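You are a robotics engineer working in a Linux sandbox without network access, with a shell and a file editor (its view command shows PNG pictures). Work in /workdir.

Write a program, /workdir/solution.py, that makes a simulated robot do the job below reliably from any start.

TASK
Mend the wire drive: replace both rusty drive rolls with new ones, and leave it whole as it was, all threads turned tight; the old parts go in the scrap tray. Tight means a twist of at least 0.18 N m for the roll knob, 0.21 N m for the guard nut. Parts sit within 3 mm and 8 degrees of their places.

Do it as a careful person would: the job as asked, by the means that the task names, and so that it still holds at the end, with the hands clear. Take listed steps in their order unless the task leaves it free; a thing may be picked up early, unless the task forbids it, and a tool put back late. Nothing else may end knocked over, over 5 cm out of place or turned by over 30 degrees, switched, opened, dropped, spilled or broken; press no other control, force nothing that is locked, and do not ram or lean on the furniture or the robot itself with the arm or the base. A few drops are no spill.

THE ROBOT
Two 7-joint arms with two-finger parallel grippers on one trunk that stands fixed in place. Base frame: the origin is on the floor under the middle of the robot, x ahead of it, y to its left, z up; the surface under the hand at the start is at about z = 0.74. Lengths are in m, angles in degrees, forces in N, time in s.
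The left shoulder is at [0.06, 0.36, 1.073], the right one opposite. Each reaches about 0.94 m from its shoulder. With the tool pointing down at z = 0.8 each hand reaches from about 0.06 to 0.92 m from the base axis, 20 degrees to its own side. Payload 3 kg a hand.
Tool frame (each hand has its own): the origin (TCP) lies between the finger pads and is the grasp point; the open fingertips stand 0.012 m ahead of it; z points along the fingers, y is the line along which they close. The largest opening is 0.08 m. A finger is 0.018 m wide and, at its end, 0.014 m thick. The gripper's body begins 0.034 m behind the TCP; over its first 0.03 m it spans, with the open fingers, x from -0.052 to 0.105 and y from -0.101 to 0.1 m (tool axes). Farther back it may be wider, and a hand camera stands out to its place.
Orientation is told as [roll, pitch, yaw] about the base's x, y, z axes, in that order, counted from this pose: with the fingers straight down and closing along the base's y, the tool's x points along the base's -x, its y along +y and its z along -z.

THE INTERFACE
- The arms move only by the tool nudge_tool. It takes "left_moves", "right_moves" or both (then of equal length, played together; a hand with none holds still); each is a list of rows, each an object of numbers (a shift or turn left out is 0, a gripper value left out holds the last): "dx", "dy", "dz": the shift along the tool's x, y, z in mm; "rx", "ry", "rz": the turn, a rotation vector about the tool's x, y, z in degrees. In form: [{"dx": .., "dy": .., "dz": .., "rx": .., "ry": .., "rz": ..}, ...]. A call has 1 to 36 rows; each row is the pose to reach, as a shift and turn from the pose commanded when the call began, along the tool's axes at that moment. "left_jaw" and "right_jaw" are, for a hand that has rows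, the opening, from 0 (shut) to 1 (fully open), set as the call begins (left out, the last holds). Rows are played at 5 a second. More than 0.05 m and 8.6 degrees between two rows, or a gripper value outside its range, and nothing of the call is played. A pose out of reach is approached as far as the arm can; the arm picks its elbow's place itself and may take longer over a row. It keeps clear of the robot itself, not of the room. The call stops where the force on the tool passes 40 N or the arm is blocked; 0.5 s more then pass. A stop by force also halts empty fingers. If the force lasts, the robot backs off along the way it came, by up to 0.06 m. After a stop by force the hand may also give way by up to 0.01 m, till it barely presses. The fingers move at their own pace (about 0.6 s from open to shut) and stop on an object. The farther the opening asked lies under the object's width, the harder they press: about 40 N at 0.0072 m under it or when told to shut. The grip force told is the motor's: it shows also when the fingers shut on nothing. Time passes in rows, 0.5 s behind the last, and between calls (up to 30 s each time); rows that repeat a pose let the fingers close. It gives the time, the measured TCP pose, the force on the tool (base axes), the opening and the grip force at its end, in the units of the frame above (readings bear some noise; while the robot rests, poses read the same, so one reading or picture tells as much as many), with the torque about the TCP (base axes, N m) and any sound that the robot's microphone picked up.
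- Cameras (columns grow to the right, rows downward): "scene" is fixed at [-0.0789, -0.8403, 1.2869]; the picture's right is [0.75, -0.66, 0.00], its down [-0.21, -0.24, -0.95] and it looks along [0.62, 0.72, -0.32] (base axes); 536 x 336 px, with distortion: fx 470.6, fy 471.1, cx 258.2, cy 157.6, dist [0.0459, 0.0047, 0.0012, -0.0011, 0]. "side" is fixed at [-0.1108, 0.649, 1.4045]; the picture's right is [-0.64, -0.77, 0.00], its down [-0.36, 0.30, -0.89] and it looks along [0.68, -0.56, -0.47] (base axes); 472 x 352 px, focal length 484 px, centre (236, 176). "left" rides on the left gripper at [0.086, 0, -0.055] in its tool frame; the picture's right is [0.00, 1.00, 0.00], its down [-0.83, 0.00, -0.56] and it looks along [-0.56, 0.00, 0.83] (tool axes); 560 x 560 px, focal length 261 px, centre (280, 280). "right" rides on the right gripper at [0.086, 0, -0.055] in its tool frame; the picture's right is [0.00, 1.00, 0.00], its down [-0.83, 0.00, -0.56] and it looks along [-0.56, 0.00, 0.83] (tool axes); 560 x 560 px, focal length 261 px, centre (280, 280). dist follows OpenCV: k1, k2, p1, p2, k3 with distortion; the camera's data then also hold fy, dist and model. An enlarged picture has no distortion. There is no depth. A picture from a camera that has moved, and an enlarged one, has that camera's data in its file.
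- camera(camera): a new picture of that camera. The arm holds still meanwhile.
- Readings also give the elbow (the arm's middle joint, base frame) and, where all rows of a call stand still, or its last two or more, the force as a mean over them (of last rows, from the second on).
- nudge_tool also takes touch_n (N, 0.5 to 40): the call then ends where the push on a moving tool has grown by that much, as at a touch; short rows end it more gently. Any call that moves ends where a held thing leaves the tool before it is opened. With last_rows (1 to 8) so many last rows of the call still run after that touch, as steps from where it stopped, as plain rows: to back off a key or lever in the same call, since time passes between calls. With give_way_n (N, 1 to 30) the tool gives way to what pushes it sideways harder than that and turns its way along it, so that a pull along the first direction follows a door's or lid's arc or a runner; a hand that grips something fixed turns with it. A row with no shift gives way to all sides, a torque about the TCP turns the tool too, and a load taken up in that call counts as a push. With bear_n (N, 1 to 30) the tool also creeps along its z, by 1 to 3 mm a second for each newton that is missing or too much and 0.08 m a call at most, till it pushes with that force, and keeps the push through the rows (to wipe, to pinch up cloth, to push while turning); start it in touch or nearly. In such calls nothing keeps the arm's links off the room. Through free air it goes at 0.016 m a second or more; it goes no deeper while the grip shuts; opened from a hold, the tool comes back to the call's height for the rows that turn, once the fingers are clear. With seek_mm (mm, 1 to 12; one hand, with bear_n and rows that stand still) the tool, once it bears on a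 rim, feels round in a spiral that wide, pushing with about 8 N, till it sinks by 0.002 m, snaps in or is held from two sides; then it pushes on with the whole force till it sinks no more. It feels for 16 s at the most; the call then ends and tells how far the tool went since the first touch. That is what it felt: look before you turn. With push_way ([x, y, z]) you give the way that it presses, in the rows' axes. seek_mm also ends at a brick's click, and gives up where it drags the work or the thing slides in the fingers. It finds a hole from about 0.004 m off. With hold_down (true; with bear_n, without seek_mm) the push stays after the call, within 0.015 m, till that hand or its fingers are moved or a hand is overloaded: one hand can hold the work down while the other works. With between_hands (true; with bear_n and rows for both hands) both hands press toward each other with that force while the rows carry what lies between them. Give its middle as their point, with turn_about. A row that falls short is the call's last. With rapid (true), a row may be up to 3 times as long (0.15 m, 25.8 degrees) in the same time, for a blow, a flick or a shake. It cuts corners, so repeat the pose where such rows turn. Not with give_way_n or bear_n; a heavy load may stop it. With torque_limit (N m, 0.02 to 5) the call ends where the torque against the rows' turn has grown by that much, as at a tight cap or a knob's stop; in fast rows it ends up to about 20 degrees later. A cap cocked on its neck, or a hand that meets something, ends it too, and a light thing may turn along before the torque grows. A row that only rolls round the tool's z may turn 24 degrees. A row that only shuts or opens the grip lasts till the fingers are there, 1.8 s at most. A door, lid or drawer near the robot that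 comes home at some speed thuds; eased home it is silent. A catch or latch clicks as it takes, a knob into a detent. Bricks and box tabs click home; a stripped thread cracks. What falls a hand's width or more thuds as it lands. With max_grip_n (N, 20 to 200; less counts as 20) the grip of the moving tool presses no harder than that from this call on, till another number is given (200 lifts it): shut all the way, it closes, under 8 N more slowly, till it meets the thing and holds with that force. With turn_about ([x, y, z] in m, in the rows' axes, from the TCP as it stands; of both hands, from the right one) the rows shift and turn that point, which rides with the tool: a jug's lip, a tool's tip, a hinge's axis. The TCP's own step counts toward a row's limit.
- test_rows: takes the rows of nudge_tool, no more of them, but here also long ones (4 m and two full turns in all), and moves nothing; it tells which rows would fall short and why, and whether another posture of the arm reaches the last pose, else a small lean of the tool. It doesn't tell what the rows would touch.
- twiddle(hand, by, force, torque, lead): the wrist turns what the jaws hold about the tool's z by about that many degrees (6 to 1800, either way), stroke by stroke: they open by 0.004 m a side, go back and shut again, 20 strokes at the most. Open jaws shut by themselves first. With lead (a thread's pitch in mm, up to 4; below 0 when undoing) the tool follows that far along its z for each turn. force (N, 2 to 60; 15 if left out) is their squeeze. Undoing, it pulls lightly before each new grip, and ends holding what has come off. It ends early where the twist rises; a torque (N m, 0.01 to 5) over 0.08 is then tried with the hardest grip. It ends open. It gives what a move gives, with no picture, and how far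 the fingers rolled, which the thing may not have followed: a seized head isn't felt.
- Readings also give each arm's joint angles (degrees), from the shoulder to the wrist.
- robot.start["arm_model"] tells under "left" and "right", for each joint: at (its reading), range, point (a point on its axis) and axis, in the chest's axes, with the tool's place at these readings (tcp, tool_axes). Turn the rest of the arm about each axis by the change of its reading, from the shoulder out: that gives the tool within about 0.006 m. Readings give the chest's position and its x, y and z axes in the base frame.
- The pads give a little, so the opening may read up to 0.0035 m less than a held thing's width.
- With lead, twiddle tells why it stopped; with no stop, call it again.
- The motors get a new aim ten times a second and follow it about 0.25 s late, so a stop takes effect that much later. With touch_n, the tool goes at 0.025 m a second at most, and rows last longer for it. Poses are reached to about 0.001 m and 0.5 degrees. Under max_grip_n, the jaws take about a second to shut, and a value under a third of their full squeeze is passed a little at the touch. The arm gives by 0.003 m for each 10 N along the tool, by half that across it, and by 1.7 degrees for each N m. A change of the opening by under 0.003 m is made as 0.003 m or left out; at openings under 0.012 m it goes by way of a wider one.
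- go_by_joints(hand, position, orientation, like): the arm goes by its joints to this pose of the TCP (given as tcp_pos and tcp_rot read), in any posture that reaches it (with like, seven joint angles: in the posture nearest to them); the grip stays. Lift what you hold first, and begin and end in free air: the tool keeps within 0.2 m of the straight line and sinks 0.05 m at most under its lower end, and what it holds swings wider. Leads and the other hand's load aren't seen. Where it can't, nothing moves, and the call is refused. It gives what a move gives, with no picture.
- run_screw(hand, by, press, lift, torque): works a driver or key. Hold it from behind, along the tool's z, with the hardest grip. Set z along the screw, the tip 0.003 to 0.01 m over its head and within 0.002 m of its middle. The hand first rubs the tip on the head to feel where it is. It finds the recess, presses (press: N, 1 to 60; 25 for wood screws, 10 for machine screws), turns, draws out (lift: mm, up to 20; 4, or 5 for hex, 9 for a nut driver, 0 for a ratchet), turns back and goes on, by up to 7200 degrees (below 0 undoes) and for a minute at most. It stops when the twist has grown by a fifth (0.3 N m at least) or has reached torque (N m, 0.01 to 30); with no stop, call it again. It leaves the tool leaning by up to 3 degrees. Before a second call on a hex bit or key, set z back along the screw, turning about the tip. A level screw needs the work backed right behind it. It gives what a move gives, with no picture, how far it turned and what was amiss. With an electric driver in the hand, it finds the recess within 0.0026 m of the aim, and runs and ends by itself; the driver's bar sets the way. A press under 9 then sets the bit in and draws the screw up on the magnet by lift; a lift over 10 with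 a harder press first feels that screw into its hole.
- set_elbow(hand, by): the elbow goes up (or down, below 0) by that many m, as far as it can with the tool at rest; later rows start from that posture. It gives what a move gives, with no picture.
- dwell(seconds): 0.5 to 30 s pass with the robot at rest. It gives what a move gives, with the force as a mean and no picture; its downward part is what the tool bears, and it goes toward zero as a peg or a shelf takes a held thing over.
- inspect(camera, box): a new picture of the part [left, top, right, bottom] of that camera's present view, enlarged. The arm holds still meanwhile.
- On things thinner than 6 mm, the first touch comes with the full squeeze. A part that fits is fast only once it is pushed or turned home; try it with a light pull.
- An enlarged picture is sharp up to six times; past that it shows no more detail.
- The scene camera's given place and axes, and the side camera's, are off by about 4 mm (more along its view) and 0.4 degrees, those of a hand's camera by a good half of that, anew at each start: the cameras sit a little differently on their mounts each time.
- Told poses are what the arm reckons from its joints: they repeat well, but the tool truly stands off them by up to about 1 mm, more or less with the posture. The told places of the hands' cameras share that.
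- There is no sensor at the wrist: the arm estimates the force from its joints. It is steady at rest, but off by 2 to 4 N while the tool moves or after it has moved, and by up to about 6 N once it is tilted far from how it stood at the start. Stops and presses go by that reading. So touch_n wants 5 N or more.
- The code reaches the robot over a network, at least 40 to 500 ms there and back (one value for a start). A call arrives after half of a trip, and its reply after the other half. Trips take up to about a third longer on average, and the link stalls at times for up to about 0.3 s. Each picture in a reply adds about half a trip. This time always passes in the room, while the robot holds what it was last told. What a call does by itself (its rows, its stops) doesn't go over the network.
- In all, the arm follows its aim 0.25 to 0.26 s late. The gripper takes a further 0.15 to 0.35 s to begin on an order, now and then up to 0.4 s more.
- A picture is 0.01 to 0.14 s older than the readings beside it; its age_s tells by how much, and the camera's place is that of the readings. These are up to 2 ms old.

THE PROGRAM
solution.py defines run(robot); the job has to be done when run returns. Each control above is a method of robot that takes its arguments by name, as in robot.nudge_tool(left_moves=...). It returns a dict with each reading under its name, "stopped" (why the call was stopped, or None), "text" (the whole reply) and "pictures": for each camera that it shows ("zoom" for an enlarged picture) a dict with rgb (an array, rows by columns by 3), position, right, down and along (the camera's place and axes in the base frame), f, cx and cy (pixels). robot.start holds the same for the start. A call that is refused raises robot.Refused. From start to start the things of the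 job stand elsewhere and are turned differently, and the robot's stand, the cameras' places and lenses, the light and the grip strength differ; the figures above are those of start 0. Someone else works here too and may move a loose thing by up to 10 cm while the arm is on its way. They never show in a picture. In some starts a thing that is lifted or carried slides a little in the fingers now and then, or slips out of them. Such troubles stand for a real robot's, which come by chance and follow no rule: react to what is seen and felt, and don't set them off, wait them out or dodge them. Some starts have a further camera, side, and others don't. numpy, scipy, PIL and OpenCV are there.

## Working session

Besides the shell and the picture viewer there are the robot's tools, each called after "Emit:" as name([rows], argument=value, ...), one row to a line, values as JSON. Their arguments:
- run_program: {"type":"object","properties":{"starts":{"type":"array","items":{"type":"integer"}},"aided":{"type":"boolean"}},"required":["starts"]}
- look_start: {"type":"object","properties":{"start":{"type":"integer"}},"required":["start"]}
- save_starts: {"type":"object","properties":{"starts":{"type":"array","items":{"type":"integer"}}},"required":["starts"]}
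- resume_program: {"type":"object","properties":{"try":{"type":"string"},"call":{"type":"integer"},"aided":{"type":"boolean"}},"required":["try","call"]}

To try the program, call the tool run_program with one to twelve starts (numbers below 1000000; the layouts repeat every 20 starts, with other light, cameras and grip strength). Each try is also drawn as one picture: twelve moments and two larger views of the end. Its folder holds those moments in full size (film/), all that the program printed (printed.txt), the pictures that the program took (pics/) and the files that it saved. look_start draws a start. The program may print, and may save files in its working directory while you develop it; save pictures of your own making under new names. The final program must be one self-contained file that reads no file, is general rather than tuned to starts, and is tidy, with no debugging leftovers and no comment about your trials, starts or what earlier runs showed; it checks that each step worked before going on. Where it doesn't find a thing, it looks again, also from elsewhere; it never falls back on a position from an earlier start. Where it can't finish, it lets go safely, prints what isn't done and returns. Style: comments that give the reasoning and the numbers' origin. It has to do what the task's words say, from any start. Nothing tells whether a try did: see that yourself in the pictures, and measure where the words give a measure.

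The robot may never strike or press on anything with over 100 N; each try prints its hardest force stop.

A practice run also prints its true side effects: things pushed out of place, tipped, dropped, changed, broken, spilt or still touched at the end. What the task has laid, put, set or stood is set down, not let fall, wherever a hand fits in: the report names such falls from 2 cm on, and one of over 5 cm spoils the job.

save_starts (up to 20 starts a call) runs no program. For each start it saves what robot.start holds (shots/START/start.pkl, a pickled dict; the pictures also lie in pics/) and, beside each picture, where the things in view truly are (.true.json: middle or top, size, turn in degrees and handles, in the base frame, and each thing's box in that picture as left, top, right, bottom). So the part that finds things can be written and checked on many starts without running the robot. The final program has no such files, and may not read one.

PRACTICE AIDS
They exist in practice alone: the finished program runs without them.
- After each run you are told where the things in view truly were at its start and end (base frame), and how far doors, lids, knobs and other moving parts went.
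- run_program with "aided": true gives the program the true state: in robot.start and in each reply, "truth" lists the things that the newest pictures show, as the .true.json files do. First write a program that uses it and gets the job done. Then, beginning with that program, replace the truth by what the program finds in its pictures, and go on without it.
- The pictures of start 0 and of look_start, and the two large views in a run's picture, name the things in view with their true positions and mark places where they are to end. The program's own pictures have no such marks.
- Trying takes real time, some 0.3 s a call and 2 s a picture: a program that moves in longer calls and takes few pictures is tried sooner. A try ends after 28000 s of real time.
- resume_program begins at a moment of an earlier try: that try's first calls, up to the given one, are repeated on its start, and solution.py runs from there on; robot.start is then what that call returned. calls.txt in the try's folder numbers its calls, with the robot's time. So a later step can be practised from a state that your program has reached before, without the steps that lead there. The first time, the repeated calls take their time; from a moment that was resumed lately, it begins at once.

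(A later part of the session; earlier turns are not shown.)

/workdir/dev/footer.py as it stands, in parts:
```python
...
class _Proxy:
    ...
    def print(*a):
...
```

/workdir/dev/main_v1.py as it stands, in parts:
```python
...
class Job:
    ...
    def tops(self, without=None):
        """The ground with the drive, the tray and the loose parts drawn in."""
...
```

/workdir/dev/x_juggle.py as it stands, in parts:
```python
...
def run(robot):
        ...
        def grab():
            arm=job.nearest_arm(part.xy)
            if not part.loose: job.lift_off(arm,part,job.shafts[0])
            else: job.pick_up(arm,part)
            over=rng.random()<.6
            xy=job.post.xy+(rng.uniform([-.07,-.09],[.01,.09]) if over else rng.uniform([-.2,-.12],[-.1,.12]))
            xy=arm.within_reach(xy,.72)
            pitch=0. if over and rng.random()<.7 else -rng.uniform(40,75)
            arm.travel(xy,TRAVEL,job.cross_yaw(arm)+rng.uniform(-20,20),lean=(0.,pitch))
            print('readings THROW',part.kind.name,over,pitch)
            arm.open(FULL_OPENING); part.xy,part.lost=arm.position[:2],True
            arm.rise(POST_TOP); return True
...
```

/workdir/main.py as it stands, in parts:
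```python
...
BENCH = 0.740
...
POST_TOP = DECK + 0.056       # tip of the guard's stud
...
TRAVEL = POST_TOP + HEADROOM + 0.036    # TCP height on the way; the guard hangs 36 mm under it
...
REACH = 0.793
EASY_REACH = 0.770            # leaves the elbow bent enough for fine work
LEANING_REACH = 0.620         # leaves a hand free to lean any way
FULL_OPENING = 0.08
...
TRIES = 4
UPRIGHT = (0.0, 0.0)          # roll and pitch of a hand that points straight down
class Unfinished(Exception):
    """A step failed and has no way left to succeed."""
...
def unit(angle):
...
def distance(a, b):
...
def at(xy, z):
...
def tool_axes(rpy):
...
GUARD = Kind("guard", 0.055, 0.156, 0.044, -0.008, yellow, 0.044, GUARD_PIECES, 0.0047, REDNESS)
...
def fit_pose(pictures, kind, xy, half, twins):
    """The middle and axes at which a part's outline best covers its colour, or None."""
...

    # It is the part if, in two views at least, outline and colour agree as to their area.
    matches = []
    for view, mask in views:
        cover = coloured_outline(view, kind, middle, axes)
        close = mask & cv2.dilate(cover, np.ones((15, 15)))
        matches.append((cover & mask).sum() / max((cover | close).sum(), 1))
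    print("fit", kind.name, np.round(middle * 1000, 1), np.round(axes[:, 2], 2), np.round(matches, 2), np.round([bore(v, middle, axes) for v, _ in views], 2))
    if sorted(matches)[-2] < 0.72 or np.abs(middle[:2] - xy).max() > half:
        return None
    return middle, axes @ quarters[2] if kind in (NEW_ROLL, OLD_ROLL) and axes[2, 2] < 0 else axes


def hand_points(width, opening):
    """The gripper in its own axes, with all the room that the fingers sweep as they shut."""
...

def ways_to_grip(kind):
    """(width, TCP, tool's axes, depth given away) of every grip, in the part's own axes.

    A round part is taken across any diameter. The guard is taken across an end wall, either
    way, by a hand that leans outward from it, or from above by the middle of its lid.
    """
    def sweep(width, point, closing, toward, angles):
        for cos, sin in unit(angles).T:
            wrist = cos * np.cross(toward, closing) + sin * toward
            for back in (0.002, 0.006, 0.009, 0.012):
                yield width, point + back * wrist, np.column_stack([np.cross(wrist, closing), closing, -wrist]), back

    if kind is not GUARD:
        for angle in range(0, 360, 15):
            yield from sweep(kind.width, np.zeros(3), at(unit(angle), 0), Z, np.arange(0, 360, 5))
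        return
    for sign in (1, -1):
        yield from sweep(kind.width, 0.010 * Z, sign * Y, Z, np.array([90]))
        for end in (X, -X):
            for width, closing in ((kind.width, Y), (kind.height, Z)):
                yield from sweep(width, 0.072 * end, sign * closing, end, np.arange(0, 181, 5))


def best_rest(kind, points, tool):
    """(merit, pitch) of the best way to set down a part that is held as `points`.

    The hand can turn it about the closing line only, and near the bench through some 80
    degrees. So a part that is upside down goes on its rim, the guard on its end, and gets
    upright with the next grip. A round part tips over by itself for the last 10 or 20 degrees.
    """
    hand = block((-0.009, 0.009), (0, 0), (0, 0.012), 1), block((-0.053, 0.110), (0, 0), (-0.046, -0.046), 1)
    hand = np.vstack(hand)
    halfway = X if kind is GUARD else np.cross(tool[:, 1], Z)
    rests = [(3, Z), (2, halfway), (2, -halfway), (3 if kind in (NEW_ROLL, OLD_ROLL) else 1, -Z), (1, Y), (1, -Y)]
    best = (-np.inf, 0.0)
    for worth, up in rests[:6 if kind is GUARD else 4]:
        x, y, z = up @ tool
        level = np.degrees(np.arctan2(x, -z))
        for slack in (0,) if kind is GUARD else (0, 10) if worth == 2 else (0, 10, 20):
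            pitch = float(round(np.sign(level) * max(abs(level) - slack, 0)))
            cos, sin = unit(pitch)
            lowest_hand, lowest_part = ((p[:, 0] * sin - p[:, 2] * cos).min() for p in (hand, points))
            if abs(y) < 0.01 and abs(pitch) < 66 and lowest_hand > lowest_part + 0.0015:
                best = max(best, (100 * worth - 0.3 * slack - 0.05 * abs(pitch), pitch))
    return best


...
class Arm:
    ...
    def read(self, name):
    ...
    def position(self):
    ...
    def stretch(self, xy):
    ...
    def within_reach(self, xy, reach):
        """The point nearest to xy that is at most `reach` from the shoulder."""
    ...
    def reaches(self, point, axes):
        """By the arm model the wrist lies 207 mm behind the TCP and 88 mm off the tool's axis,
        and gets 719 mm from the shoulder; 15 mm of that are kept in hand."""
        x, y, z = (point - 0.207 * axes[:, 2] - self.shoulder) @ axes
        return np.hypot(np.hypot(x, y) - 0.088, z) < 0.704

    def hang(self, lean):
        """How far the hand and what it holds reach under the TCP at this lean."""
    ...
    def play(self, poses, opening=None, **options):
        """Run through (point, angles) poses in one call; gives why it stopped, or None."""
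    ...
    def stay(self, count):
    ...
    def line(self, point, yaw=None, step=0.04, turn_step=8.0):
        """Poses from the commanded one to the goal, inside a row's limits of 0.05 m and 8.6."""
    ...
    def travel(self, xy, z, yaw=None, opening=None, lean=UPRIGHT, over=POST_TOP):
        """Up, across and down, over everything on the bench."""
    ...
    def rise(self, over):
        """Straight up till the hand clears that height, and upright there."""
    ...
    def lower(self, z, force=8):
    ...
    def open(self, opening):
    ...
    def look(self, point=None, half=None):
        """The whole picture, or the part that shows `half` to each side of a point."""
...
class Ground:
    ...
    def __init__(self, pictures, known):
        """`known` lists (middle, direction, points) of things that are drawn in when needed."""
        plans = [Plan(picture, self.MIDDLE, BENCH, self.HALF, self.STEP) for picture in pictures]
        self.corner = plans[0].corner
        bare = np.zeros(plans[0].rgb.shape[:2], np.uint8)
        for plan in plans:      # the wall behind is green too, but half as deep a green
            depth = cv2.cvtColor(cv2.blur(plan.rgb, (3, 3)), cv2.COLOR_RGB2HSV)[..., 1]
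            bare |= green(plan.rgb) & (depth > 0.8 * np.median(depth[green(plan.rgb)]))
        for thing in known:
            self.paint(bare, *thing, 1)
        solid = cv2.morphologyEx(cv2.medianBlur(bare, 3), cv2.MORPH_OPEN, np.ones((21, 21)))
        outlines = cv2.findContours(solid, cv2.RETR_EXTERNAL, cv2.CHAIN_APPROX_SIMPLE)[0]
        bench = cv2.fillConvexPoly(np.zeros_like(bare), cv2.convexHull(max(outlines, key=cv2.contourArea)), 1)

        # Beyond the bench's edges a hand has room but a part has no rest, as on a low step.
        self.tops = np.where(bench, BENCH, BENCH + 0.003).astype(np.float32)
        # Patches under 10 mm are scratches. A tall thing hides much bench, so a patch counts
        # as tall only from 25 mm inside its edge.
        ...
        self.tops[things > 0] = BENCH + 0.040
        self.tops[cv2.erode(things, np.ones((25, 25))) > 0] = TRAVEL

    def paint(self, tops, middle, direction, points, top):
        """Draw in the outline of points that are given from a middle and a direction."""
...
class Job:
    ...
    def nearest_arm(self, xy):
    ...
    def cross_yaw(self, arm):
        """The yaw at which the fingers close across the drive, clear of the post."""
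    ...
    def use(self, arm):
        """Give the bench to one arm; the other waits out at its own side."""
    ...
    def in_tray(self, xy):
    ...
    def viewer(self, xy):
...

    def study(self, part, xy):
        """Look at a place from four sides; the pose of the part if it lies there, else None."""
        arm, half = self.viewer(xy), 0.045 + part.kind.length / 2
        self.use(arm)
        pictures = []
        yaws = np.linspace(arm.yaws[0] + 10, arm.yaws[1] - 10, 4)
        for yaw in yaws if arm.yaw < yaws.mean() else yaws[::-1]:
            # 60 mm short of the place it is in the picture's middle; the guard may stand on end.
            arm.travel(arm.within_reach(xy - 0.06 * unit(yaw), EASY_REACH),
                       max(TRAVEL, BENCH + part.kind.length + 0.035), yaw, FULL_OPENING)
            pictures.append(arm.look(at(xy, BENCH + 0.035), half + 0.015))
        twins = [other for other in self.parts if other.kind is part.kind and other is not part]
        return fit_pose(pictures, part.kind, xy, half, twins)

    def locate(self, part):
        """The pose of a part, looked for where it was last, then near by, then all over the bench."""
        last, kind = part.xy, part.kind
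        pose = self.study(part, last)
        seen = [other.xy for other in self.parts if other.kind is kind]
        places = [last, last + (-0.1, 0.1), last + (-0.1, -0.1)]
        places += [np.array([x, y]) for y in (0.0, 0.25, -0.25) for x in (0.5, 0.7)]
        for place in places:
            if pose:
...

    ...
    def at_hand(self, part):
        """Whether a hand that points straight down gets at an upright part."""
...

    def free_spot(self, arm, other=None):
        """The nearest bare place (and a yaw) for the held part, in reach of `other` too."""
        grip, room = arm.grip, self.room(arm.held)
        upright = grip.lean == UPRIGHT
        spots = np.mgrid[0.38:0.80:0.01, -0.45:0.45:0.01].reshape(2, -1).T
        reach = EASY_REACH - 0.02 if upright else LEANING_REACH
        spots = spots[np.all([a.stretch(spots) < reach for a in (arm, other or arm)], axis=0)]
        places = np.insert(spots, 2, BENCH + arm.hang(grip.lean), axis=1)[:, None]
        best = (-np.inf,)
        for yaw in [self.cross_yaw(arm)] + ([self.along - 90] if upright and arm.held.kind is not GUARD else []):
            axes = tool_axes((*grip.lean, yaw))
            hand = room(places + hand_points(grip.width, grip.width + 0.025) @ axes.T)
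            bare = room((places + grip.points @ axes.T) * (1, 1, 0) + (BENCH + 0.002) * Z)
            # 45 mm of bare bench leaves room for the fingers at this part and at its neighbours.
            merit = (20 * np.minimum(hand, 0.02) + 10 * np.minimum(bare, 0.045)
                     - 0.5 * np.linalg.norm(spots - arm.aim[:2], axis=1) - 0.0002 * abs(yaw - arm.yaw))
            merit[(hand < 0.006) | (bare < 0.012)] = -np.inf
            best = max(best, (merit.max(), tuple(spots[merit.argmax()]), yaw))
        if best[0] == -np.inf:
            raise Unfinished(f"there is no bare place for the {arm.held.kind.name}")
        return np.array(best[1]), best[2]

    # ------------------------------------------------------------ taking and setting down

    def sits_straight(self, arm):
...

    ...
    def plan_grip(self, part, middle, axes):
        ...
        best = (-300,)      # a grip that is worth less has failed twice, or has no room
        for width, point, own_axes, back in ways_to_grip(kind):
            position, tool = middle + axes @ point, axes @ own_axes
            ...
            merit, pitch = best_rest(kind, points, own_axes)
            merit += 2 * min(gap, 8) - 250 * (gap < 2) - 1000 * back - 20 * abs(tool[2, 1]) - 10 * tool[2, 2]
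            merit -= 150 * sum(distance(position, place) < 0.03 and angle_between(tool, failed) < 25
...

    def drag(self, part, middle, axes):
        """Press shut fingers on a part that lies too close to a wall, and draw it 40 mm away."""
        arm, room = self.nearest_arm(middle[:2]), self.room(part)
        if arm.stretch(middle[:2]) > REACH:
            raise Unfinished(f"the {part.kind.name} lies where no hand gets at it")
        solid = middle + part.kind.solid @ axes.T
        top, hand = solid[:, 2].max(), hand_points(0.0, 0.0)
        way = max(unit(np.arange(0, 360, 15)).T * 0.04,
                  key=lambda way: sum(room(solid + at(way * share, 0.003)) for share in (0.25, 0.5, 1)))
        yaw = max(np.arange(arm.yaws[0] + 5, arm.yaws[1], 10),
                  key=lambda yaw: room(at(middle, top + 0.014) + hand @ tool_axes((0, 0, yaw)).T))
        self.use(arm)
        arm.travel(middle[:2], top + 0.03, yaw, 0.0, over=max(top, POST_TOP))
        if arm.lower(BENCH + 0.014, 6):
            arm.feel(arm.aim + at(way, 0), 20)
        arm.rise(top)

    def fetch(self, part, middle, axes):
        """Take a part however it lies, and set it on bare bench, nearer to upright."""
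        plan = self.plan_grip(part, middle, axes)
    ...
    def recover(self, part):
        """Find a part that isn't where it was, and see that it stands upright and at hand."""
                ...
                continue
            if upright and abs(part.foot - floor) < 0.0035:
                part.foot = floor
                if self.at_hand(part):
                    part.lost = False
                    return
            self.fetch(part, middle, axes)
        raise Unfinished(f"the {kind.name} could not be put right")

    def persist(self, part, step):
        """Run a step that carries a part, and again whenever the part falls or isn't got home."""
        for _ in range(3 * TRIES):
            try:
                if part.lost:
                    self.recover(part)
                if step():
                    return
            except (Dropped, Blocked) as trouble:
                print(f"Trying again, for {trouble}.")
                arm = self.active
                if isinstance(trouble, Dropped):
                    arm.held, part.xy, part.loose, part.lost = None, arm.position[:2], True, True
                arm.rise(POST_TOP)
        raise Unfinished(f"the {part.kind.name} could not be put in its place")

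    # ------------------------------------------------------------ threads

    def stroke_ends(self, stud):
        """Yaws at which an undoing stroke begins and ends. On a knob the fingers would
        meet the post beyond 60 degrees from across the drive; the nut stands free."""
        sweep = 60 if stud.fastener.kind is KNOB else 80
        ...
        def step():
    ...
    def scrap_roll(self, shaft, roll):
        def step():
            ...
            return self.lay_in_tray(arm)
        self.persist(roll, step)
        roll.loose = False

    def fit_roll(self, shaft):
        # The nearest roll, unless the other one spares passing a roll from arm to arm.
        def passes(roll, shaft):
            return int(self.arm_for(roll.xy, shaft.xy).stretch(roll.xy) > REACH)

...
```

View /workdir/v/m.png

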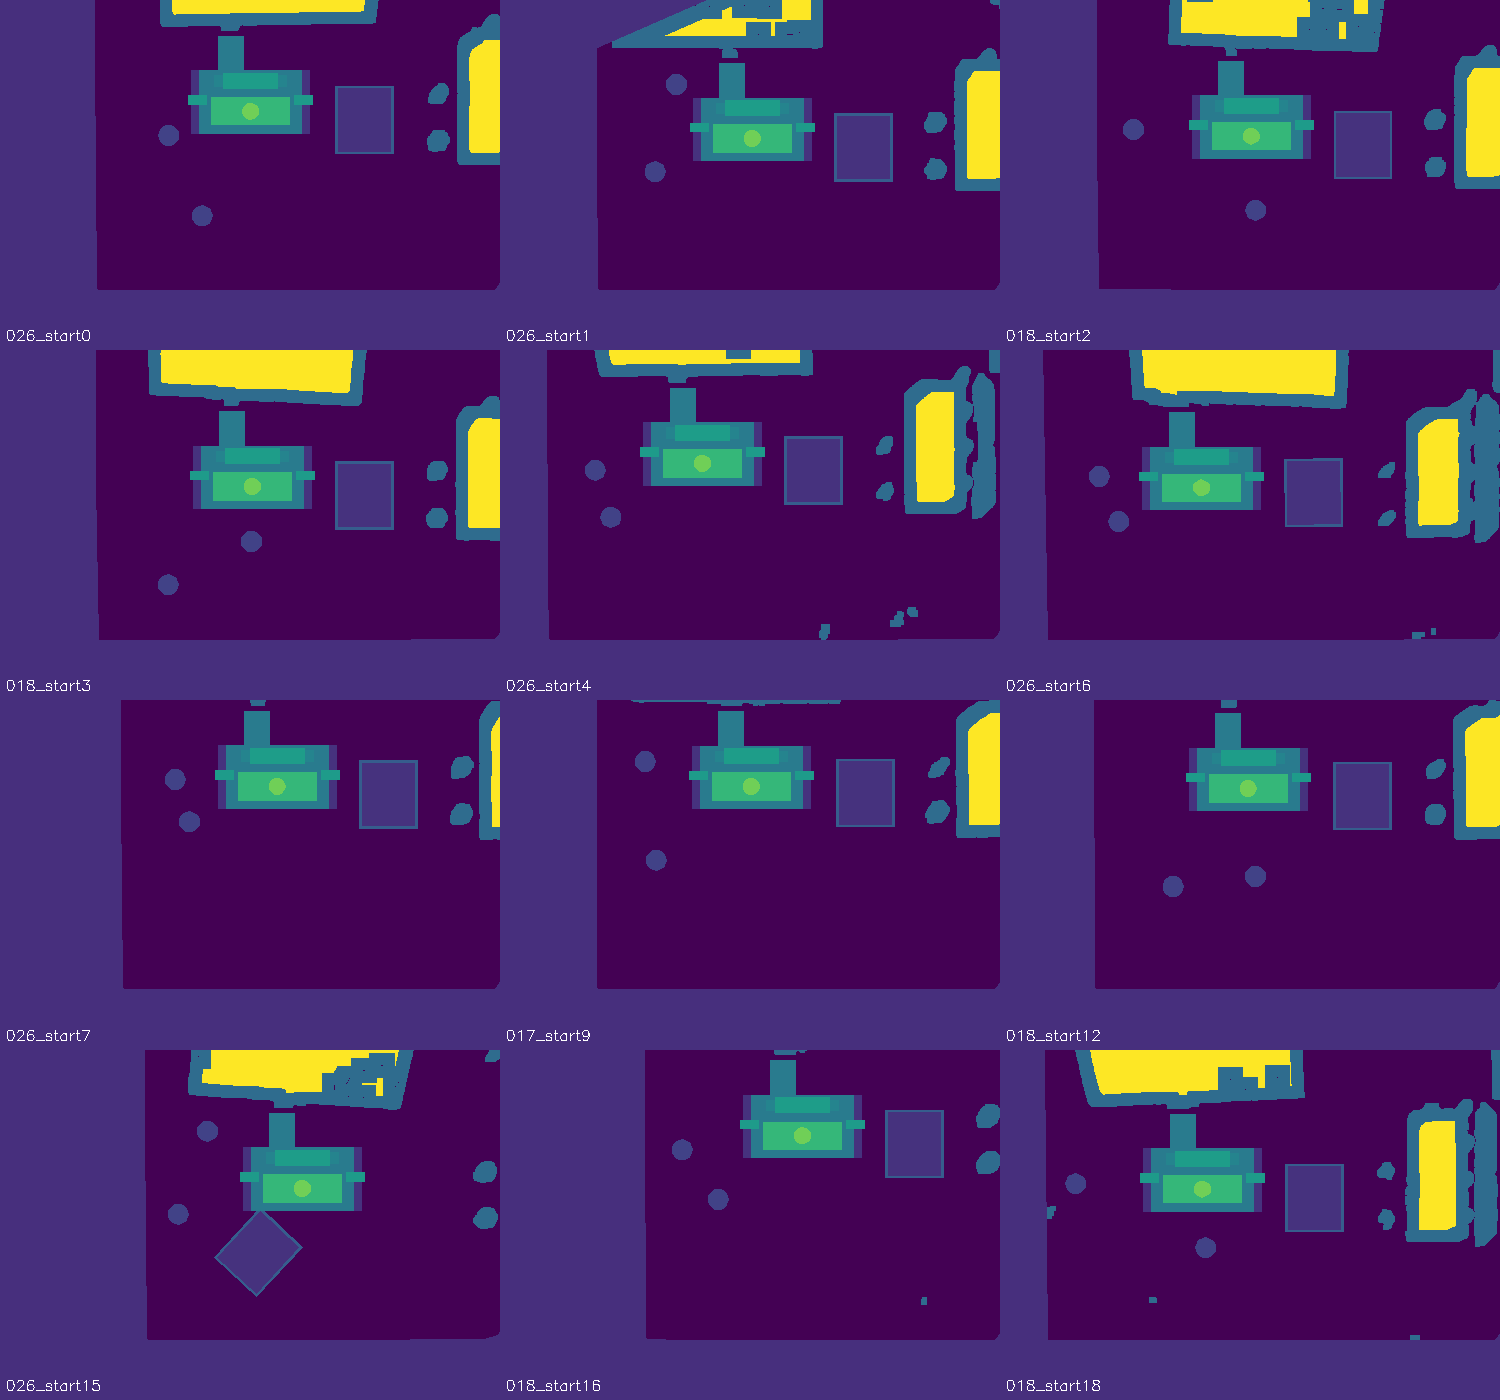

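```bash
cd /workdir; python - <<'E'
s=open('main.py').read()
def rep(a,b,n=1):
    global s
    assert s.count(a)==n,(a,s.count(a)); s=s.replace(a,b)
def between(a,b,new):
    global s
    i=s.index(a); j=s.index(b,i); s=s[:i]+new+s[j:]
rep('''        for thing in known:
            self.paint(bare, *thing, 1)
        solid = cv2.morphologyEx(cv2.medianBlur(bare, 3), cv2.MORPH_OPEN, np.ones((21, 21)))
        outlines = cv2.findContours(solid, cv2.RETR_EXTERNAL, cv2.CHAIN_APPROX_SIMPLE)[0]
        bench = cv2.fillConvexPoly(np.zeros_like(bare), cv2.convexHull(max(outlines, key=cv2.contourArea)), 1)
''','''        bare = cv2.medianBlur(bare, 3)
        for thing in known:
            self.paint(bare, *thing, 1)
        solid = cv2.morphologyEx(bare, cv2.MORPH_OPEN, np.ones((21, 21)))
        largest = max(cv2.findContours(solid, cv2.RETR_EXTERNAL, cv2.CHAIN_APPROX_SIMPLE)[0], key=cv2.contourArea)
        bench = cv2.fillConvexPoly(np.zeros_like(bare), cv2.boxPoints(cv2.minAreaRect(largest)).astype(np.int32), 1)
''')
rep('''        self.tops[cv2.erode(things, np.ones((25, 25))) > 0] = TRAVEL''','''        self.tops[cv2.erode(cv2.dilate(things, np.ones((7, 7))), np.ones((31, 31))) > 0] = TRAVEL''')
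rep('''        x, y, z = (point - 0.207 * axes[:, 2] - self.shoulder) @ axes
''','''        x, y, z = ((point - 0.207 * axes[:, 2] - self.shoulder) @ axes).T
''')
between('    def free_spot(self','    # ------------------------------------------------------------ taking and','''    def free_spot(self, arm, other=None):
        """The nearest bare place (and a yaw) for the held part, in reach of `other` too."""
        grip, room = arm.grip, self.room(arm.held)
        spots = np.mgrid[0.38:0.80:0.01, -0.45:0.45:0.01].reshape(2, -1).T
        spots = spots[np.all([a.stretch(spots) < EASY_REACH - 0.02 for a in (arm, other or arm)], axis=0)]
        places = np.insert(spots, 2, BENCH + arm.hang(grip.lean), axis=1)
        way = np.linalg.norm(spots - arm.aim[:2], axis=1)
        if grip.lean != UPRIGHT:        # the next grip may have to lean as well
            way += 4 * np.maximum(arm.stretch(spots) - LEANING_REACH, 0)
        best = (-np.inf,)
        for turn in (0, 45, -45, 90 * arm.sign) if grip.lean == UPRIGHT else (0, 40, -40):
            yaw = self.cross_yaw(arm) + turn
            axes = tool_axes((*grip.lean, yaw))
            hand = room(places[:, None] + hand_points(grip.width, grip.width + 0.025) @ axes.T)
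            bare = room((places[:, None] + grip.points @ axes.T) * (1, 1, 0) + (BENCH + 0.002) * Z)
            # 45 mm of bare bench leaves room for the fingers at this part and at its neighbours.
            merit = 20 * np.minimum(hand, 0.02) + 10 * np.minimum(bare, 0.045) - 0.5 * way - 0.001 * abs(turn)
            merit[(hand < 0.006) | (bare < 0.012) | ~arm.reaches(places, axes)] = -np.inf
            best = max(best, (merit.max(), tuple(spots[merit.argmax()]), yaw))
        if best[0] == -np.inf:
            raise Unfinished(f"there is no bare place for the {arm.held.kind.name}")
        return np.array(best[1]), best[2]

''')
between('    def drag(self','    def fetch(self','''    def drag(self, part, middle, axes):
        """Press shut fingers on a part that lies too close to a wall, and draw it 40 mm away."""
        arm, room = self.nearest_arm(middle[:2]), self.room(part)
        solid = middle + part.kind.solid @ axes.T
        top = solid[:, 2].max()
        way = max(np.insert(0.04 * unit(np.arange(0, 360, 15)).T, 2, 0, axis=1),
                  key=lambda way: sum(room(solid + share * way + 0.003 * Z) for share in (0.25, 0.5, 1)))
        path = at(middle, top + 0.012) + np.outer((0, 0.5, 1), way)[:, None]
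        gap, yaw = max((room(path + hand_points(0.0, 0.0) @ tool_axes((0, 0, yaw)).T).min(), yaw)
                       for yaw in np.arange(arm.yaws[0] + 5, arm.yaws[1], 10))
        if gap < 0.002 or arm.stretch(middle[:2]) > REACH:
            raise Unfinished(f"the {part.kind.name} lies where no hand gets at it")
        self.use(arm)
        arm.travel(middle[:2], top + 0.04, yaw, 0.0, over=max(top, POST_TOP))
        if arm.lower(top - 0.01, 6):
            arm.play(arm.stay(3) + arm.line(arm.aim + way, step=0.004), bear_n=5)
        arm.rise(top)

''')
between('    def study(self','    def locate(self','''    def study(self, part, xy):
        """Look at a place from four sides; the pose of the part if it lies there, else None."""
        kind, half = part.kind, 0.045 + part.kind.length / 2
        twins = [other for other in self.parts if other.kind is kind and other is not part]
        for _ in range(2):      # again if the part lies far out in the pictures
            arm, pictures = self.viewer(xy), []
            self.use(arm)
            yaws = np.linspace(arm.yaws[0] + 10, arm.yaws[1] - 10, 4)
            for yaw in yaws if arm.yaw < yaws.mean() else yaws[::-1]:
                # 60 mm short of the place it is in the picture's middle; the guard may stand on end.
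                arm.travel(arm.within_reach(xy - 0.06 * unit(yaw), EASY_REACH),
                           max(TRAVEL, BENCH + kind.length + 0.035), yaw, FULL_OPENING)
                pictures.append(arm.look(at(xy, BENCH + 0.035), half + 0.015))
            pose = fit_pose(pictures, kind, xy, half, twins)
            if not pose or self.room(part)(pose[0] + kind.solid @ pose[1].T - 0.01 * Z) > 0.005:
                return None     # what would hang in the air is a chance likeness
            if distance(pose[0][:2], xy) < 0.05:
                return pose
            xy = pose[0][:2]
        return None

''')
rep("if sorted(matches)[-2] < 0.72 or np.abs(middle[:2] - xy).max() > half:","if sorted(matches)[-2] < 0.72:")
between('def ways_to_grip','def best_rest','''def ways_to_grip(kind):
    """(width, TCP, tool's axes, drawback) of every grip, in the part's own axes.

    A round part is taken across any diameter. The guard is taken across an end wall, either
    way, by a hand that leans outward from it, or from above by its lid. A grip is the worse
    the shallower it is, and on the lid the farther from the middle.
    """
    def sweep(width, point, closing, toward, angles, drawback=0.0):
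        for cos, sin in unit(angles).T:
            wrist = cos * np.cross(toward, closing) + sin * toward
            axes = np.column_stack([np.cross(wrist, closing), closing, -wrist])
            for back in (0.002, 0.006, 0.009, 0.012):
                yield width, point + back * wrist, axes, drawback + back

    if kind is not GUARD:
        for angle in range(0, 360, 15):
            yield from sweep(kind.width, np.zeros(3), at(unit(angle), 0), Z, np.arange(0, 360, 5))
        return
    for sign in (1, -1):
        for x in np.linspace(-0.054, 0.054, 7):
            yield from sweep(kind.width, x * X + 0.010 * Z, sign * Y, Z, np.arange(60, 121, 15), 0.3 * abs(x))
        for end in (X, -X):
            for width, closing in ((kind.width, Y), (kind.height, Z)):
                yield from sweep(width, 0.072 * end, sign * closing, end, np.arange(0, 181, 5), 0.02)


''')
rep("for width, point, own_axes, back in ways_to_grip(kind):","for width, point, own_axes, drawback in ways_to_grip(kind):")
rep("- 1000 * back -","- 1000 * drawback -")
rep('''            if upright and abs(part.foot - floor) < 0.0035:
                part.foot = floor
                if self.at_hand(part):
''','''            if upright and abs(part.foot - floor) < 0.0035:
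                part.foot = floor
                # The guard is moved as well if it may have come down over other parts.
                plan = (middle + kind.solid @ axes.T) * (1, 1, 0) + (BENCH + 0.002) * Z
                if self.at_hand(part) and (kind is not GUARD or self.room(part)(plan) > 0.02):
''')
between('    def persist(self','    # ------------------------------------------------------------ threads','''    def persist(self, part, step):
        """Run a step that carries a part, and again whenever the part falls or isn't got home."""
        blocks = 0
        for _ in range(3 * TRIES):
            try:
                if part.lost:
                    self.recover(part)
                if step():
                    return
            except (Dropped, Blocked) as trouble:
                blocks += isinstance(trouble, Blocked)
                if blocks == 3:
                    raise
                print(f"Trying again, for {trouble}.")
                arm = self.active
                if isinstance(trouble, Dropped):
                    arm.held, part.xy, part.loose, part.lost = None, arm.position[:2], True, True
                arm.rise(POST_TOP)
        raise Unfinished(f"the {part.kind.name} could not be put in its place")

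''')
rep('''        self.persist(roll, step)
        roll.loose = False
''','''        try:
            self.persist(roll, step)
        except Unfinished:      # if it has fallen into the tray and can't be got at, it may stay
            if self.active.held or not self.in_tray(self.locate(roll)[0][:2]):
                raise
        roll.loose = False
''')
open('main.py','w').write(s)
E
python dev/t_plan.py | cut -c1-110 | head -8; python dev/t_ground.py 026_start0 026_start1 018_start2 018_start3 026_start4 026_start6 026_start7 017_start9 018_start12 026_start15 018_start16 018_start18 | sed 's/np.float64//g' | grep -c None; python - <<'E'
import cv2; i=cv2.imread('/workdir/v/m.png'); cv2.imwrite('/workdir/v/m.png',cv2.resize(i,None,fx=.6,fy=.6,interpolation=cv2.INTER_AREA))
E
```

```text
guard [0. 0. 1.] (0.55, 0.05) plan 318 left [550.  50. 774.] [  0.   0. -90.] (0.0, 0.0)
guard [0. 0. 1.] (0.6425, 0.0) none
guard [ 0. -0. -1.] (0.55, 0.05) plan 194 left [550. 123. 764.] [  0. -25. -90.] (0.0, 65.0)
guard [ 0. -0. -1.] (0.6425, 0.0) none
guard [ 1. -0.  0.] (0.55, 0.05) plan 194 left [550. 123. 769.] [  0. -25. -90.] (0.0, 65.0)
guard [ 1. -0.  0.] (0.6425, 0.0) none
guard [0. 1. 0.] (0.55, 0.05) plan 312 left [550.  62. 819.] [  0. -60. -90.] (0.0, 30.0)
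guard [0. 1. 0.] (0.6425, 0.0) plan 307 left [642.  12. 819.] [  0. -60. -90.] (0.0, 30.0)
0
```

View /workdir/v/m.png

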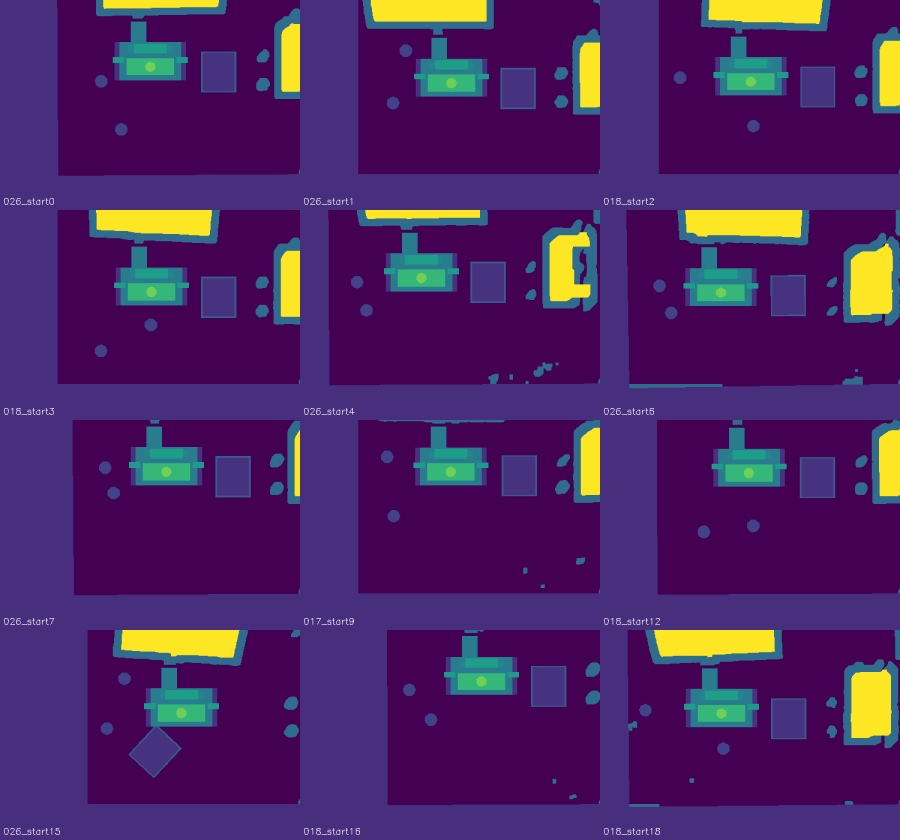

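```bash
cd /workdir; sed -i 's/np.arange(60, 121, 15), 0.3 \* abs(x))/np.arange(60, 121, 15), 0.15 * abs(x))/; s/np.arange(0, 181, 5), 0.02)/np.arange(0, 181, 5), 0.008)/; s/- 20 \* abs(tool\[2, 1\]) - 10 \* tool\[2, 2\]/- 20 * abs(tool[2, 1]) - 40 * tool[2, 2]/' main.py; python dev/t_plan.py | cut -c1-110 | grep -v "0\.6"; sed -i 's/^SEED=0/SEED=1/; s/over=rng.random()<.6/over=rng.random()<.75/' dev/x_juggle.py; cat main.py dev/x_juggle.py dev/footer.py > solution.py
```

```text
guard [0. 0. 1.] (0.55, 0.05) plan 348 left [550.  50. 774.] [  0.   0. -90.] (0.0, 0.0)
guard [ 0. -0. -1.] (0.55, 0.05) plan 234 left [550. 123. 764.] [  0. -25. -90.] (0.0, 65.0)
guard [ 1. -0.  0.] (0.55, 0.05) plan 234 left [550. 123. 769.] [  0. -25. -90.] (0.0, 65.0)
guard [0. 1. 0.] (0.55, 0.05) plan 330 left [550.  51. 892.] [  0. -35. -90.] (0.0, 55.0)
guard nut [0. 0. 1.] (0.55, 0.05) plan 348 left [550.  50. 756.] [0. 0. 0.] (0.0, 0.0)
guard nut [ 0. -0. -1.] (0.55, 0.05) plan 229 left [546.  53. 757.] [  0. -25. -30.] (0.0, 55.0)
guard nut [ 1. -0.  0.] (0.55, 0.05) plan 331 left [551.  50. 758.] [ 0. 40.  0.] (0.0, -30.0)
roll knob [ 0. -0. -1.] (0.55, 0.05) plan 229 left [546.  53. 757.] [  0. -25. -30.] (0.0, 55.0)
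roll knob [ 1. -0.  0.] (0.55, 0.05) plan 327 left [554.  50. 758.] [ 0. 40.  0.] (0.0, -30.0)
new roll [ 1. -0.  0.] (0.55, 0.05) plan 333 left [548.  50. 766.] [  0. -20.   0.] (0.0, 50.0)
0.3104133605957031 (array([0.52, 0.19]), -90.0) 0.809739351272583
```

Emit:
run_program(starts=[2,3,9,12,15,16,18], aided=true)

```text
start 2: the program ran to its end; ended at 1249 s after 628 calls; force stops 0; side effects: wd roll0 on the floor; wd worn0 was dropped, not set down; picture: runs/028_start2/film.png
truly, at the start (base frame, m): new drive roll middle [0.517, -0.011, 0.747], turned 3.0 degrees; new drive roll middle [0.677, 0.234, 0.747], turned 9.0 degrees; roll guard middle [0.666, -0.005, 0.812], turned -90.0 degrees; guard nut middle [0.666, -0.005, 0.844], turned -90.0 degrees; rusty drive roll middle [0.666, 0.034, 0.803], turned -90.0 degrees; rusty drive roll middle [0.666, -0.044, 0.803], turned -90.0 degrees; scrap tray top [0.646, -0.23, 0.744], turned -90.0 degrees; scrap tray middle [0.646, -0.23, 0.755], turned -90.0 degrees; star knob middle [0.596, -0.363, 0.753], turned -90.0 degrees; stop pin middle [0.588, -0.436, 0.775], turned -90.0 degrees; star knob middle [0.686, -0.363, 0.753], turned -90.0 degrees; stop pin middle [0.65, -0.436, 0.775], turned -90.0 degrees; stop pin middle [0.588, -0.494, 0.775], turned -90.0 degrees; stop pin middle [0.712, -0.436, 0.775], turned -90.0 degrees; stop pin middle [0.65, -0.494, 0.775], turned -90.0 degrees
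truly, at the end (base frame, m): new drive roll middle [-1.601, 0.387, 0.02], turned -171.0 degrees; new drive roll middle [0.677, 0.234, 0.747], turned 9.0 degrees; roll guard middle [0.49, 0.143, 0.762], turned -90.0 degrees; roll knob middle [0.533, 0.013, 0.748], turned -11.0 degrees; roll knob middle [0.666, -0.044, 0.818], turned -90.0 degrees; guard nut middle [0.5, -0.184, 0.75], turned -106.0 degrees; rusty drive roll middle [0.469, -0.056, 0.747], turned -86.0 degrees; rusty drive roll middle [0.666, -0.044, 0.803], turned -90.0 degrees; scrap tray top [0.646, -0.23, 0.744], turned -90.0 degrees; stop pin middle [0.588, -0.436, 0.775], turned -90.0 degrees; stop pin middle [0.588, -0.494, 0.775], turned -90.0 degrees; stop pin middle [0.65, -0.436, 0.775], turned -90.0 degrees; stop pin middle [0.65, -0.494, 0.775], turned -90.0 degrees; star knob middle [0.596, -0.363, 0.753], turned -90.0 degrees; stop pin middle [0.712, -0.436, 0.775], turned -90.0 degrees; stop pin middle [0.712, -0.494, 0.775], turned -90.0 degrees
rusty_roll:1 roll_knob:2 guard:4 [new roll FAIL@325 the new roll is not to be found] guard_nut:2 guard:4 roll_knob:2 guard_nut:4
real 1074

start 3: the program ran to its end; ended at 1396 s after 625 calls; force stops 1, the hardest at 45 N; side effects: none; picture: runs/028_start3/film.png
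truly, at the start (base frame, m): new drive roll middle [0.47, 0.163, 0.747], turned -19.0 degrees; new drive roll middle [0.556, -0.002, 0.747], turned -168.0 degrees; roll guard middle [0.666, -0.005, 0.812], turned -90.0 degrees; guard nut middle [0.666, -0.005, 0.844], turned -90.0 degrees; rusty drive roll middle [0.666, 0.034, 0.803], turned -90.0 degrees; rusty drive roll middle [0.666, -0.044, 0.803], turned -90.0 degrees; scrap tray top [0.646, -0.23, 0.744], turned -90.0 degrees; scrap tray middle [0.646, -0.23, 0.755], turned -90.0 degrees; star knob middle [0.686, -0.363, 0.753], turned -90.0 degrees; star knob middle [0.596, -0.363, 0.753], turned -90.0 degrees; stop pin middle [0.65, -0.436, 0.775], turned -90.0 degrees; stop pin middle [0.712, -0.436, 0.775], turned -90.0 degrees; stop pin middle [0.588, -0.436, 0.775], turned -90.0 degrees; stop pin middle [0.774, -0.436, 0.775], turned -90.0 degrees; stop pin middle [0.65, -0.494, 0.775], turned -90.0 degrees; stop pin middle [0.712, -0.494, 0.775], turned -90.0 degrees
truly, at the end (base frame, m): 
Trying again, for the right hand can't get to [0.662 0.008 0.9  ].
Trying again, for the left hand can't get to [ 0.43  -0.11   1.016].
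The left hand could not set its part down: the left hand can't get to [ 0.43 -0.11  0.9 ]
[roll knob FAIL@336 the roll knob is not to be found] new_roll:2 [guard FAIL@477 the left hand can't get to [ 0.433 -0.104  1.016]] rusty_roll:3 guard_nut:2 [guard nut FAIL@617 the guard nut lies where no hand gets at it]
real 1154

start 9: the program ran to its end; ended at 1699 s after 817 calls; force stops 0; side effects: wd roll1 on the floor; picture: runs/028_start9/film.png
truly, at the start (base frame, m): new drive roll middle [0.618, 0.184, 0.747], turned 31.0 degrees; new drive roll middle [0.814, 0.207, 0.747], turned 42.0 degrees; roll guard middle [0.766, -0.005, 0.812], turned -90.0 degrees; guard nut middle [0.766, -0.005, 0.844], turned -90.0 degrees; rusty drive roll middle [0.766, 0.034, 0.803], turned -90.0 degrees; rusty drive roll middle [0.766, -0.044, 0.803], turned -90.0 degrees; scrap tray top [0.746, -0.23, 0.744], turned -90.0 degrees; star knob middle [0.696, -0.363, 0.753], turned -90.0 degrees; scrap tray middle [0.746, -0.23, 0.755], turned -90.0 degrees; stop pin middle [0.688, -0.436, 0.775], turned -90.0 degrees; stop pin middle [0.75, -0.436, 0.775], turned -90.0 degrees; star knob middle [0.786, -0.363, 0.753], turned -90.0 degrees; stop pin middle [0.688, -0.494, 0.775], turned -90.0 degrees; stop pin middle [0.812, -0.436, 0.775], turned -90.0 degrees; stop pin middle [0.75, -0.494, 0.775], turned -90.0 degrees
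truly, at the end (base frame, m): new drive roll middle [0.618, 0.184, 0.747], turned 31.0 degrees; new drive roll middle [-0.88, -0.766, 0.02], turned 108.0 degrees; roll guard middle [0.452, -0.006, 0.762], turned 89.0 degrees; roll knob middle [0.766, -0.044, 0.818], turned -90.0 degrees; guard nut middle [0.592, -0.056, 0.75], turned -2.0 degrees; rusty drive roll middle [0.549, 0.024, 0.747], turned -3.0 degrees; rusty drive roll middle [0.766, -0.044, 0.803], turned -90.0 degrees; scrap tray top [0.743, -0.23, 0.744], turned -89.0 degrees; stop pin middle [0.688, -0.436, 0.775], turned -90.0 degrees; stop pin middle [0.688, -0.494, 0.775], turned -90.0 degrees; star knob middle [0.696, -0.363, 0.753], turned -90.0 degrees; stop pin middle [0.75, -0.436, 0.775], turned -90.0 degrees; stop pin middle [0.75, -0.494, 0.775], turned -90.0 degrees
guard_nut:1 roll_knob:2 guard:4 [roll knob FAIL@512 the roll knob is not to be found] guard_nut:4 [new roll FAIL@660 the new roll is not to be found] rusty_roll:2 guard:5
real 1565

start 12: the program ran to its end; ended at 1616 s after 726 calls; force stops 0; side effects: wd worn0 on the floor; wd worn0 was dropped, not set down; picture: runs/028_start12/film.png
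truly, at the start (base frame, m): new drive roll middle [0.586, -0.019, 0.747], turned -77.0 degrees; new drive roll middle [0.565, 0.148, 0.747], turned -77.0 degrees; roll guard middle [0.766, -0.005, 0.812], turned -90.0 degrees; guard nut middle [0.766, -0.005, 0.844], turned -90.0 degrees; rusty drive roll middle [0.766, 0.034, 0.803], turned -90.0 degrees; rusty drive roll middle [0.766, -0.044, 0.803], turned -90.0 degrees; scrap tray top [0.746, -0.23, 0.744], turned -90.0 degrees; star knob middle [0.696, -0.363, 0.753], turned -90.0 degrees; stop pin middle [0.688, -0.436, 0.775], turned -90.0 degrees; scrap tray middle [0.746, -0.23, 0.755], turned -90.0 degrees; stop pin middle [0.688, -0.494, 0.775], turned -90.0 degrees; stop pin middle [0.75, -0.436, 0.775], turned -90.0 degrees; star knob middle [0.786, -0.363, 0.753], turned -90.0 degrees
truly, at the end (base frame, m): 
Trying again, for the roll knob slipped out of the left hand.
new_roll:2 [rusty roll FAIL@264 the rusty roll is not to be found] guard:2 [guard nut FAIL@504 the guard nut could not be put right] guard:3 roll_knob:3 roll_knob:5
real 1307

start 15: the program ran to its end; ended at 1312 s after 650 calls; force stops 0; side effects: none; picture: runs/028_start15/film.png
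truly, at the start (base frame, m): new drive roll middle [0.609, 0.141, 0.747], turned -108.0 degrees; new drive roll middle [0.775, 0.081, 0.747], turned -85.0 degrees; roll guard middle [0.666, -0.105, 0.812], turned -90.0 degrees; guard nut middle [0.666, -0.105, 0.844], turned -90.0 degrees; rusty drive roll middle [0.666, -0.066, 0.803], turned -90.0 degrees; rusty drive roll middle [0.666, -0.144, 0.803], turned -90.0 degrees; scrap tray top [0.532, -0.017, 0.744], turned 46.0 degrees; scrap tray middle [0.532, -0.017, 0.755], turned 46.0 degrees; star knob middle [0.596, -0.463, 0.753], turned -90.0 degrees
truly, at the end (base frame, m): new drive roll middle [0.609, 0.141, 0.747], turned -108.0 degrees; new drive roll middle [0.44, 0.08, 0.747], turned -31.0 degrees; roll guard middle [0.439, -0.284, 0.762], turned 91.0 degrees; roll knob middle [0.551, -0.219, 0.748], turned 150.0 degrees; roll knob middle [0.666, -0.144, 0.818], turned -90.0 degrees; guard nut middle [0.429, -0.186, 0.75], turned 4.0 degrees; rusty drive roll middle [0.709, -0.111, 0.801], turned -46.0 degrees; rusty drive roll middle [0.666, -0.144, 0.803], turned -90.0 degrees; scrap tray top [0.532, -0.016, 0.744], turned 46.0 degrees; stop pin middle [0.588, -0.536, 0.775], turned -90.0 degrees; star knob middle [0.596, -0.463, 0.753], turned -90.0 degrees; stop pin middle [0.588, -0.594, 0.775], turned -90.0 degrees; stop pin middle [0.65, -0.536, 0.775], turned -90.0 degrees; stop pin middle [0.65, -0.594, 0.775], turned -90.0 degrees; star knob middle [0.686, -0.463, 0.753], turned -90.0 degrees; stop pin middle [0.712, -0.536, 0.775], turned -90.0 degrees
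Trying again, for the guard slipped out of the right hand.
[rusty roll FAIL@144 the rusty roll lies where no hand gets at it] guard:8 new_roll:3 guard:3 guard_nut:5 roll_knob:2 roll_knob:2 guard_nut:2
real 1092

start 16: the program ran to its end; ended at 1342 s after 666 calls; force stops 0; side effects: none; picture: runs/028_start16/film.png
truly, at the start (base frame, m): new drive roll middle [0.736, 0.132, 0.747], turned 66.0 degrees; new drive roll middle [0.638, 0.06, 0.747], turned 71.0 degrees; roll guard middle [0.766, -0.105, 0.812], turned -90.0 degrees; guard nut middle [0.766, -0.105, 0.844], turned -90.0 degrees; rusty drive roll middle [0.766, -0.066, 0.803], turned -90.0 degrees; rusty drive roll middle [0.766, -0.144, 0.803], turned -90.0 degrees; scrap tray top [0.746, -0.33, 0.744], turned -90.0 degrees; star knob middle [0.696, -0.463, 0.753], turned -90.0 degrees; stop pin middle [0.688, -0.536, 0.775], turned -90.0 degrees; scrap tray middle [0.746, -0.33, 0.755], turned -90.0 degrees; stop pin middle [0.688, -0.594, 0.775], turned -90.0 degrees; stop pin middle [0.75, -0.536, 0.775], turned -90.0 degrees; star knob middle [0.786, -0.463, 0.753], turned -90.0 degrees; stop pin middle [0.75, -0.594, 0.775], turned -90.0 degrees; stop pin middle [0.812, -0.536, 0.775], turned -90.0 degrees
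truly, at the end (base frame, m): 
Trying again, for the guard slipped out of the right hand.
guard_nut:2 rusty_roll:3 guard_nut:4 guard:4 roll_knob:5 roll_knob:2 guard:3 new_roll:1
real 1121

start 18: the program ran to its end; ended at 1337 s after 650 calls; force stops 0; side effects: none; picture: runs/028_start18/film.png
truly, at the start (base frame, m): new drive roll middle [0.538, 0.087, 0.747], turned 64.0 degrees; new drive roll middle [0.666, 0.343, 0.747], turned 37.0 degrees; roll guard middle [0.666, 0.095, 0.812], turned -90.0 degrees; guard nut middle [0.666, 0.095, 0.844], turned -90.0 degrees; rusty drive roll middle [0.666, 0.134, 0.803], turned -90.0 degrees; rusty drive roll middle [0.666, 0.056, 0.803], turned -90.0 degrees; scrap tray top [0.646, -0.13, 0.744], turned -90.0 degrees; stop pin middle [0.65, -0.336, 0.775], turned -90.0 degrees; stop pin middle [0.588, -0.336, 0.775], turned -90.0 degrees; star knob middle [0.596, -0.263, 0.753], turned -90.0 degrees; star knob middle [0.686, -0.263, 0.753], turned -90.0 degrees; stop pin middle [0.712, -0.336, 0.775], turned -90.0 degrees; scrap tray middle [0.646, -0.13, 0.755], turned -90.0 degrees; stop pin middle [0.65, -0.394, 0.775], turned -90.0 degrees; stop pin middle [0.588, -0.394, 0.775], turned -90.0 degrees; stop pin middle [0.774, -0.336, 0.775], turned -90.0 degrees
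truly, at the end (base frame, m): new drive roll middle [0.578, 0.177, 0.747], turned -1.0 degrees; new drive roll middle [0.666, 0.343, 0.747], turned 37.0 degrees; roll guard middle [0.501, -0.115, 0.762], turned 91.0 degrees; roll knob middle [0.46, 0.127, 0.748], turned 173.0 degrees; roll knob middle [0.666, 0.056, 0.818], turned -90.0 degrees; guard nut middle [0.479, -0.267, 0.75], turned -7.0 degrees; rusty drive roll middle [0.519, 0.299, 0.747], turned 54.0 degrees; rusty drive roll middle [0.666, 0.056, 0.803], turned -90.0 degrees; scrap tray top [0.646, -0.13, 0.744], turned -90.0 degrees; stop pin middle [0.588, -0.394, 0.775], turned -90.0 degrees; stop pin middle [0.588, -0.336, 0.775], turned -90.0 degrees; stop pin middle [0.65, -0.394, 0.775], turned -90.0 degrees; stop pin middle [0.65, -0.336, 0.775], turned -90.0 degrees; star knob middle [0.596, -0.263, 0.753], turned -90.0 degrees; long tube middle [0.681, -0.46, 0.752], turned -180.0 degrees; stop pin middle [0.712, -0.394, 0.775], turned -90.0 degrees
Trying again, for the left hand can't get to [ 0.438 -0.311  0.9  ].
Trying again, for the left hand can't get to [ 0.438 -0.311  0.9  ].
The left hand could not draw back: the left hand can't get to [ 0.438 -0.304  0.95 ]
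roll_knob:2 guard:3 guard_nut:4 [guard nut FAIL@405 the left hand can't get to [ 0.438 -0.311  0.9  ]] guard:4 roll_knob:5 rusty_roll:3 new_roll:1
real 1126
```

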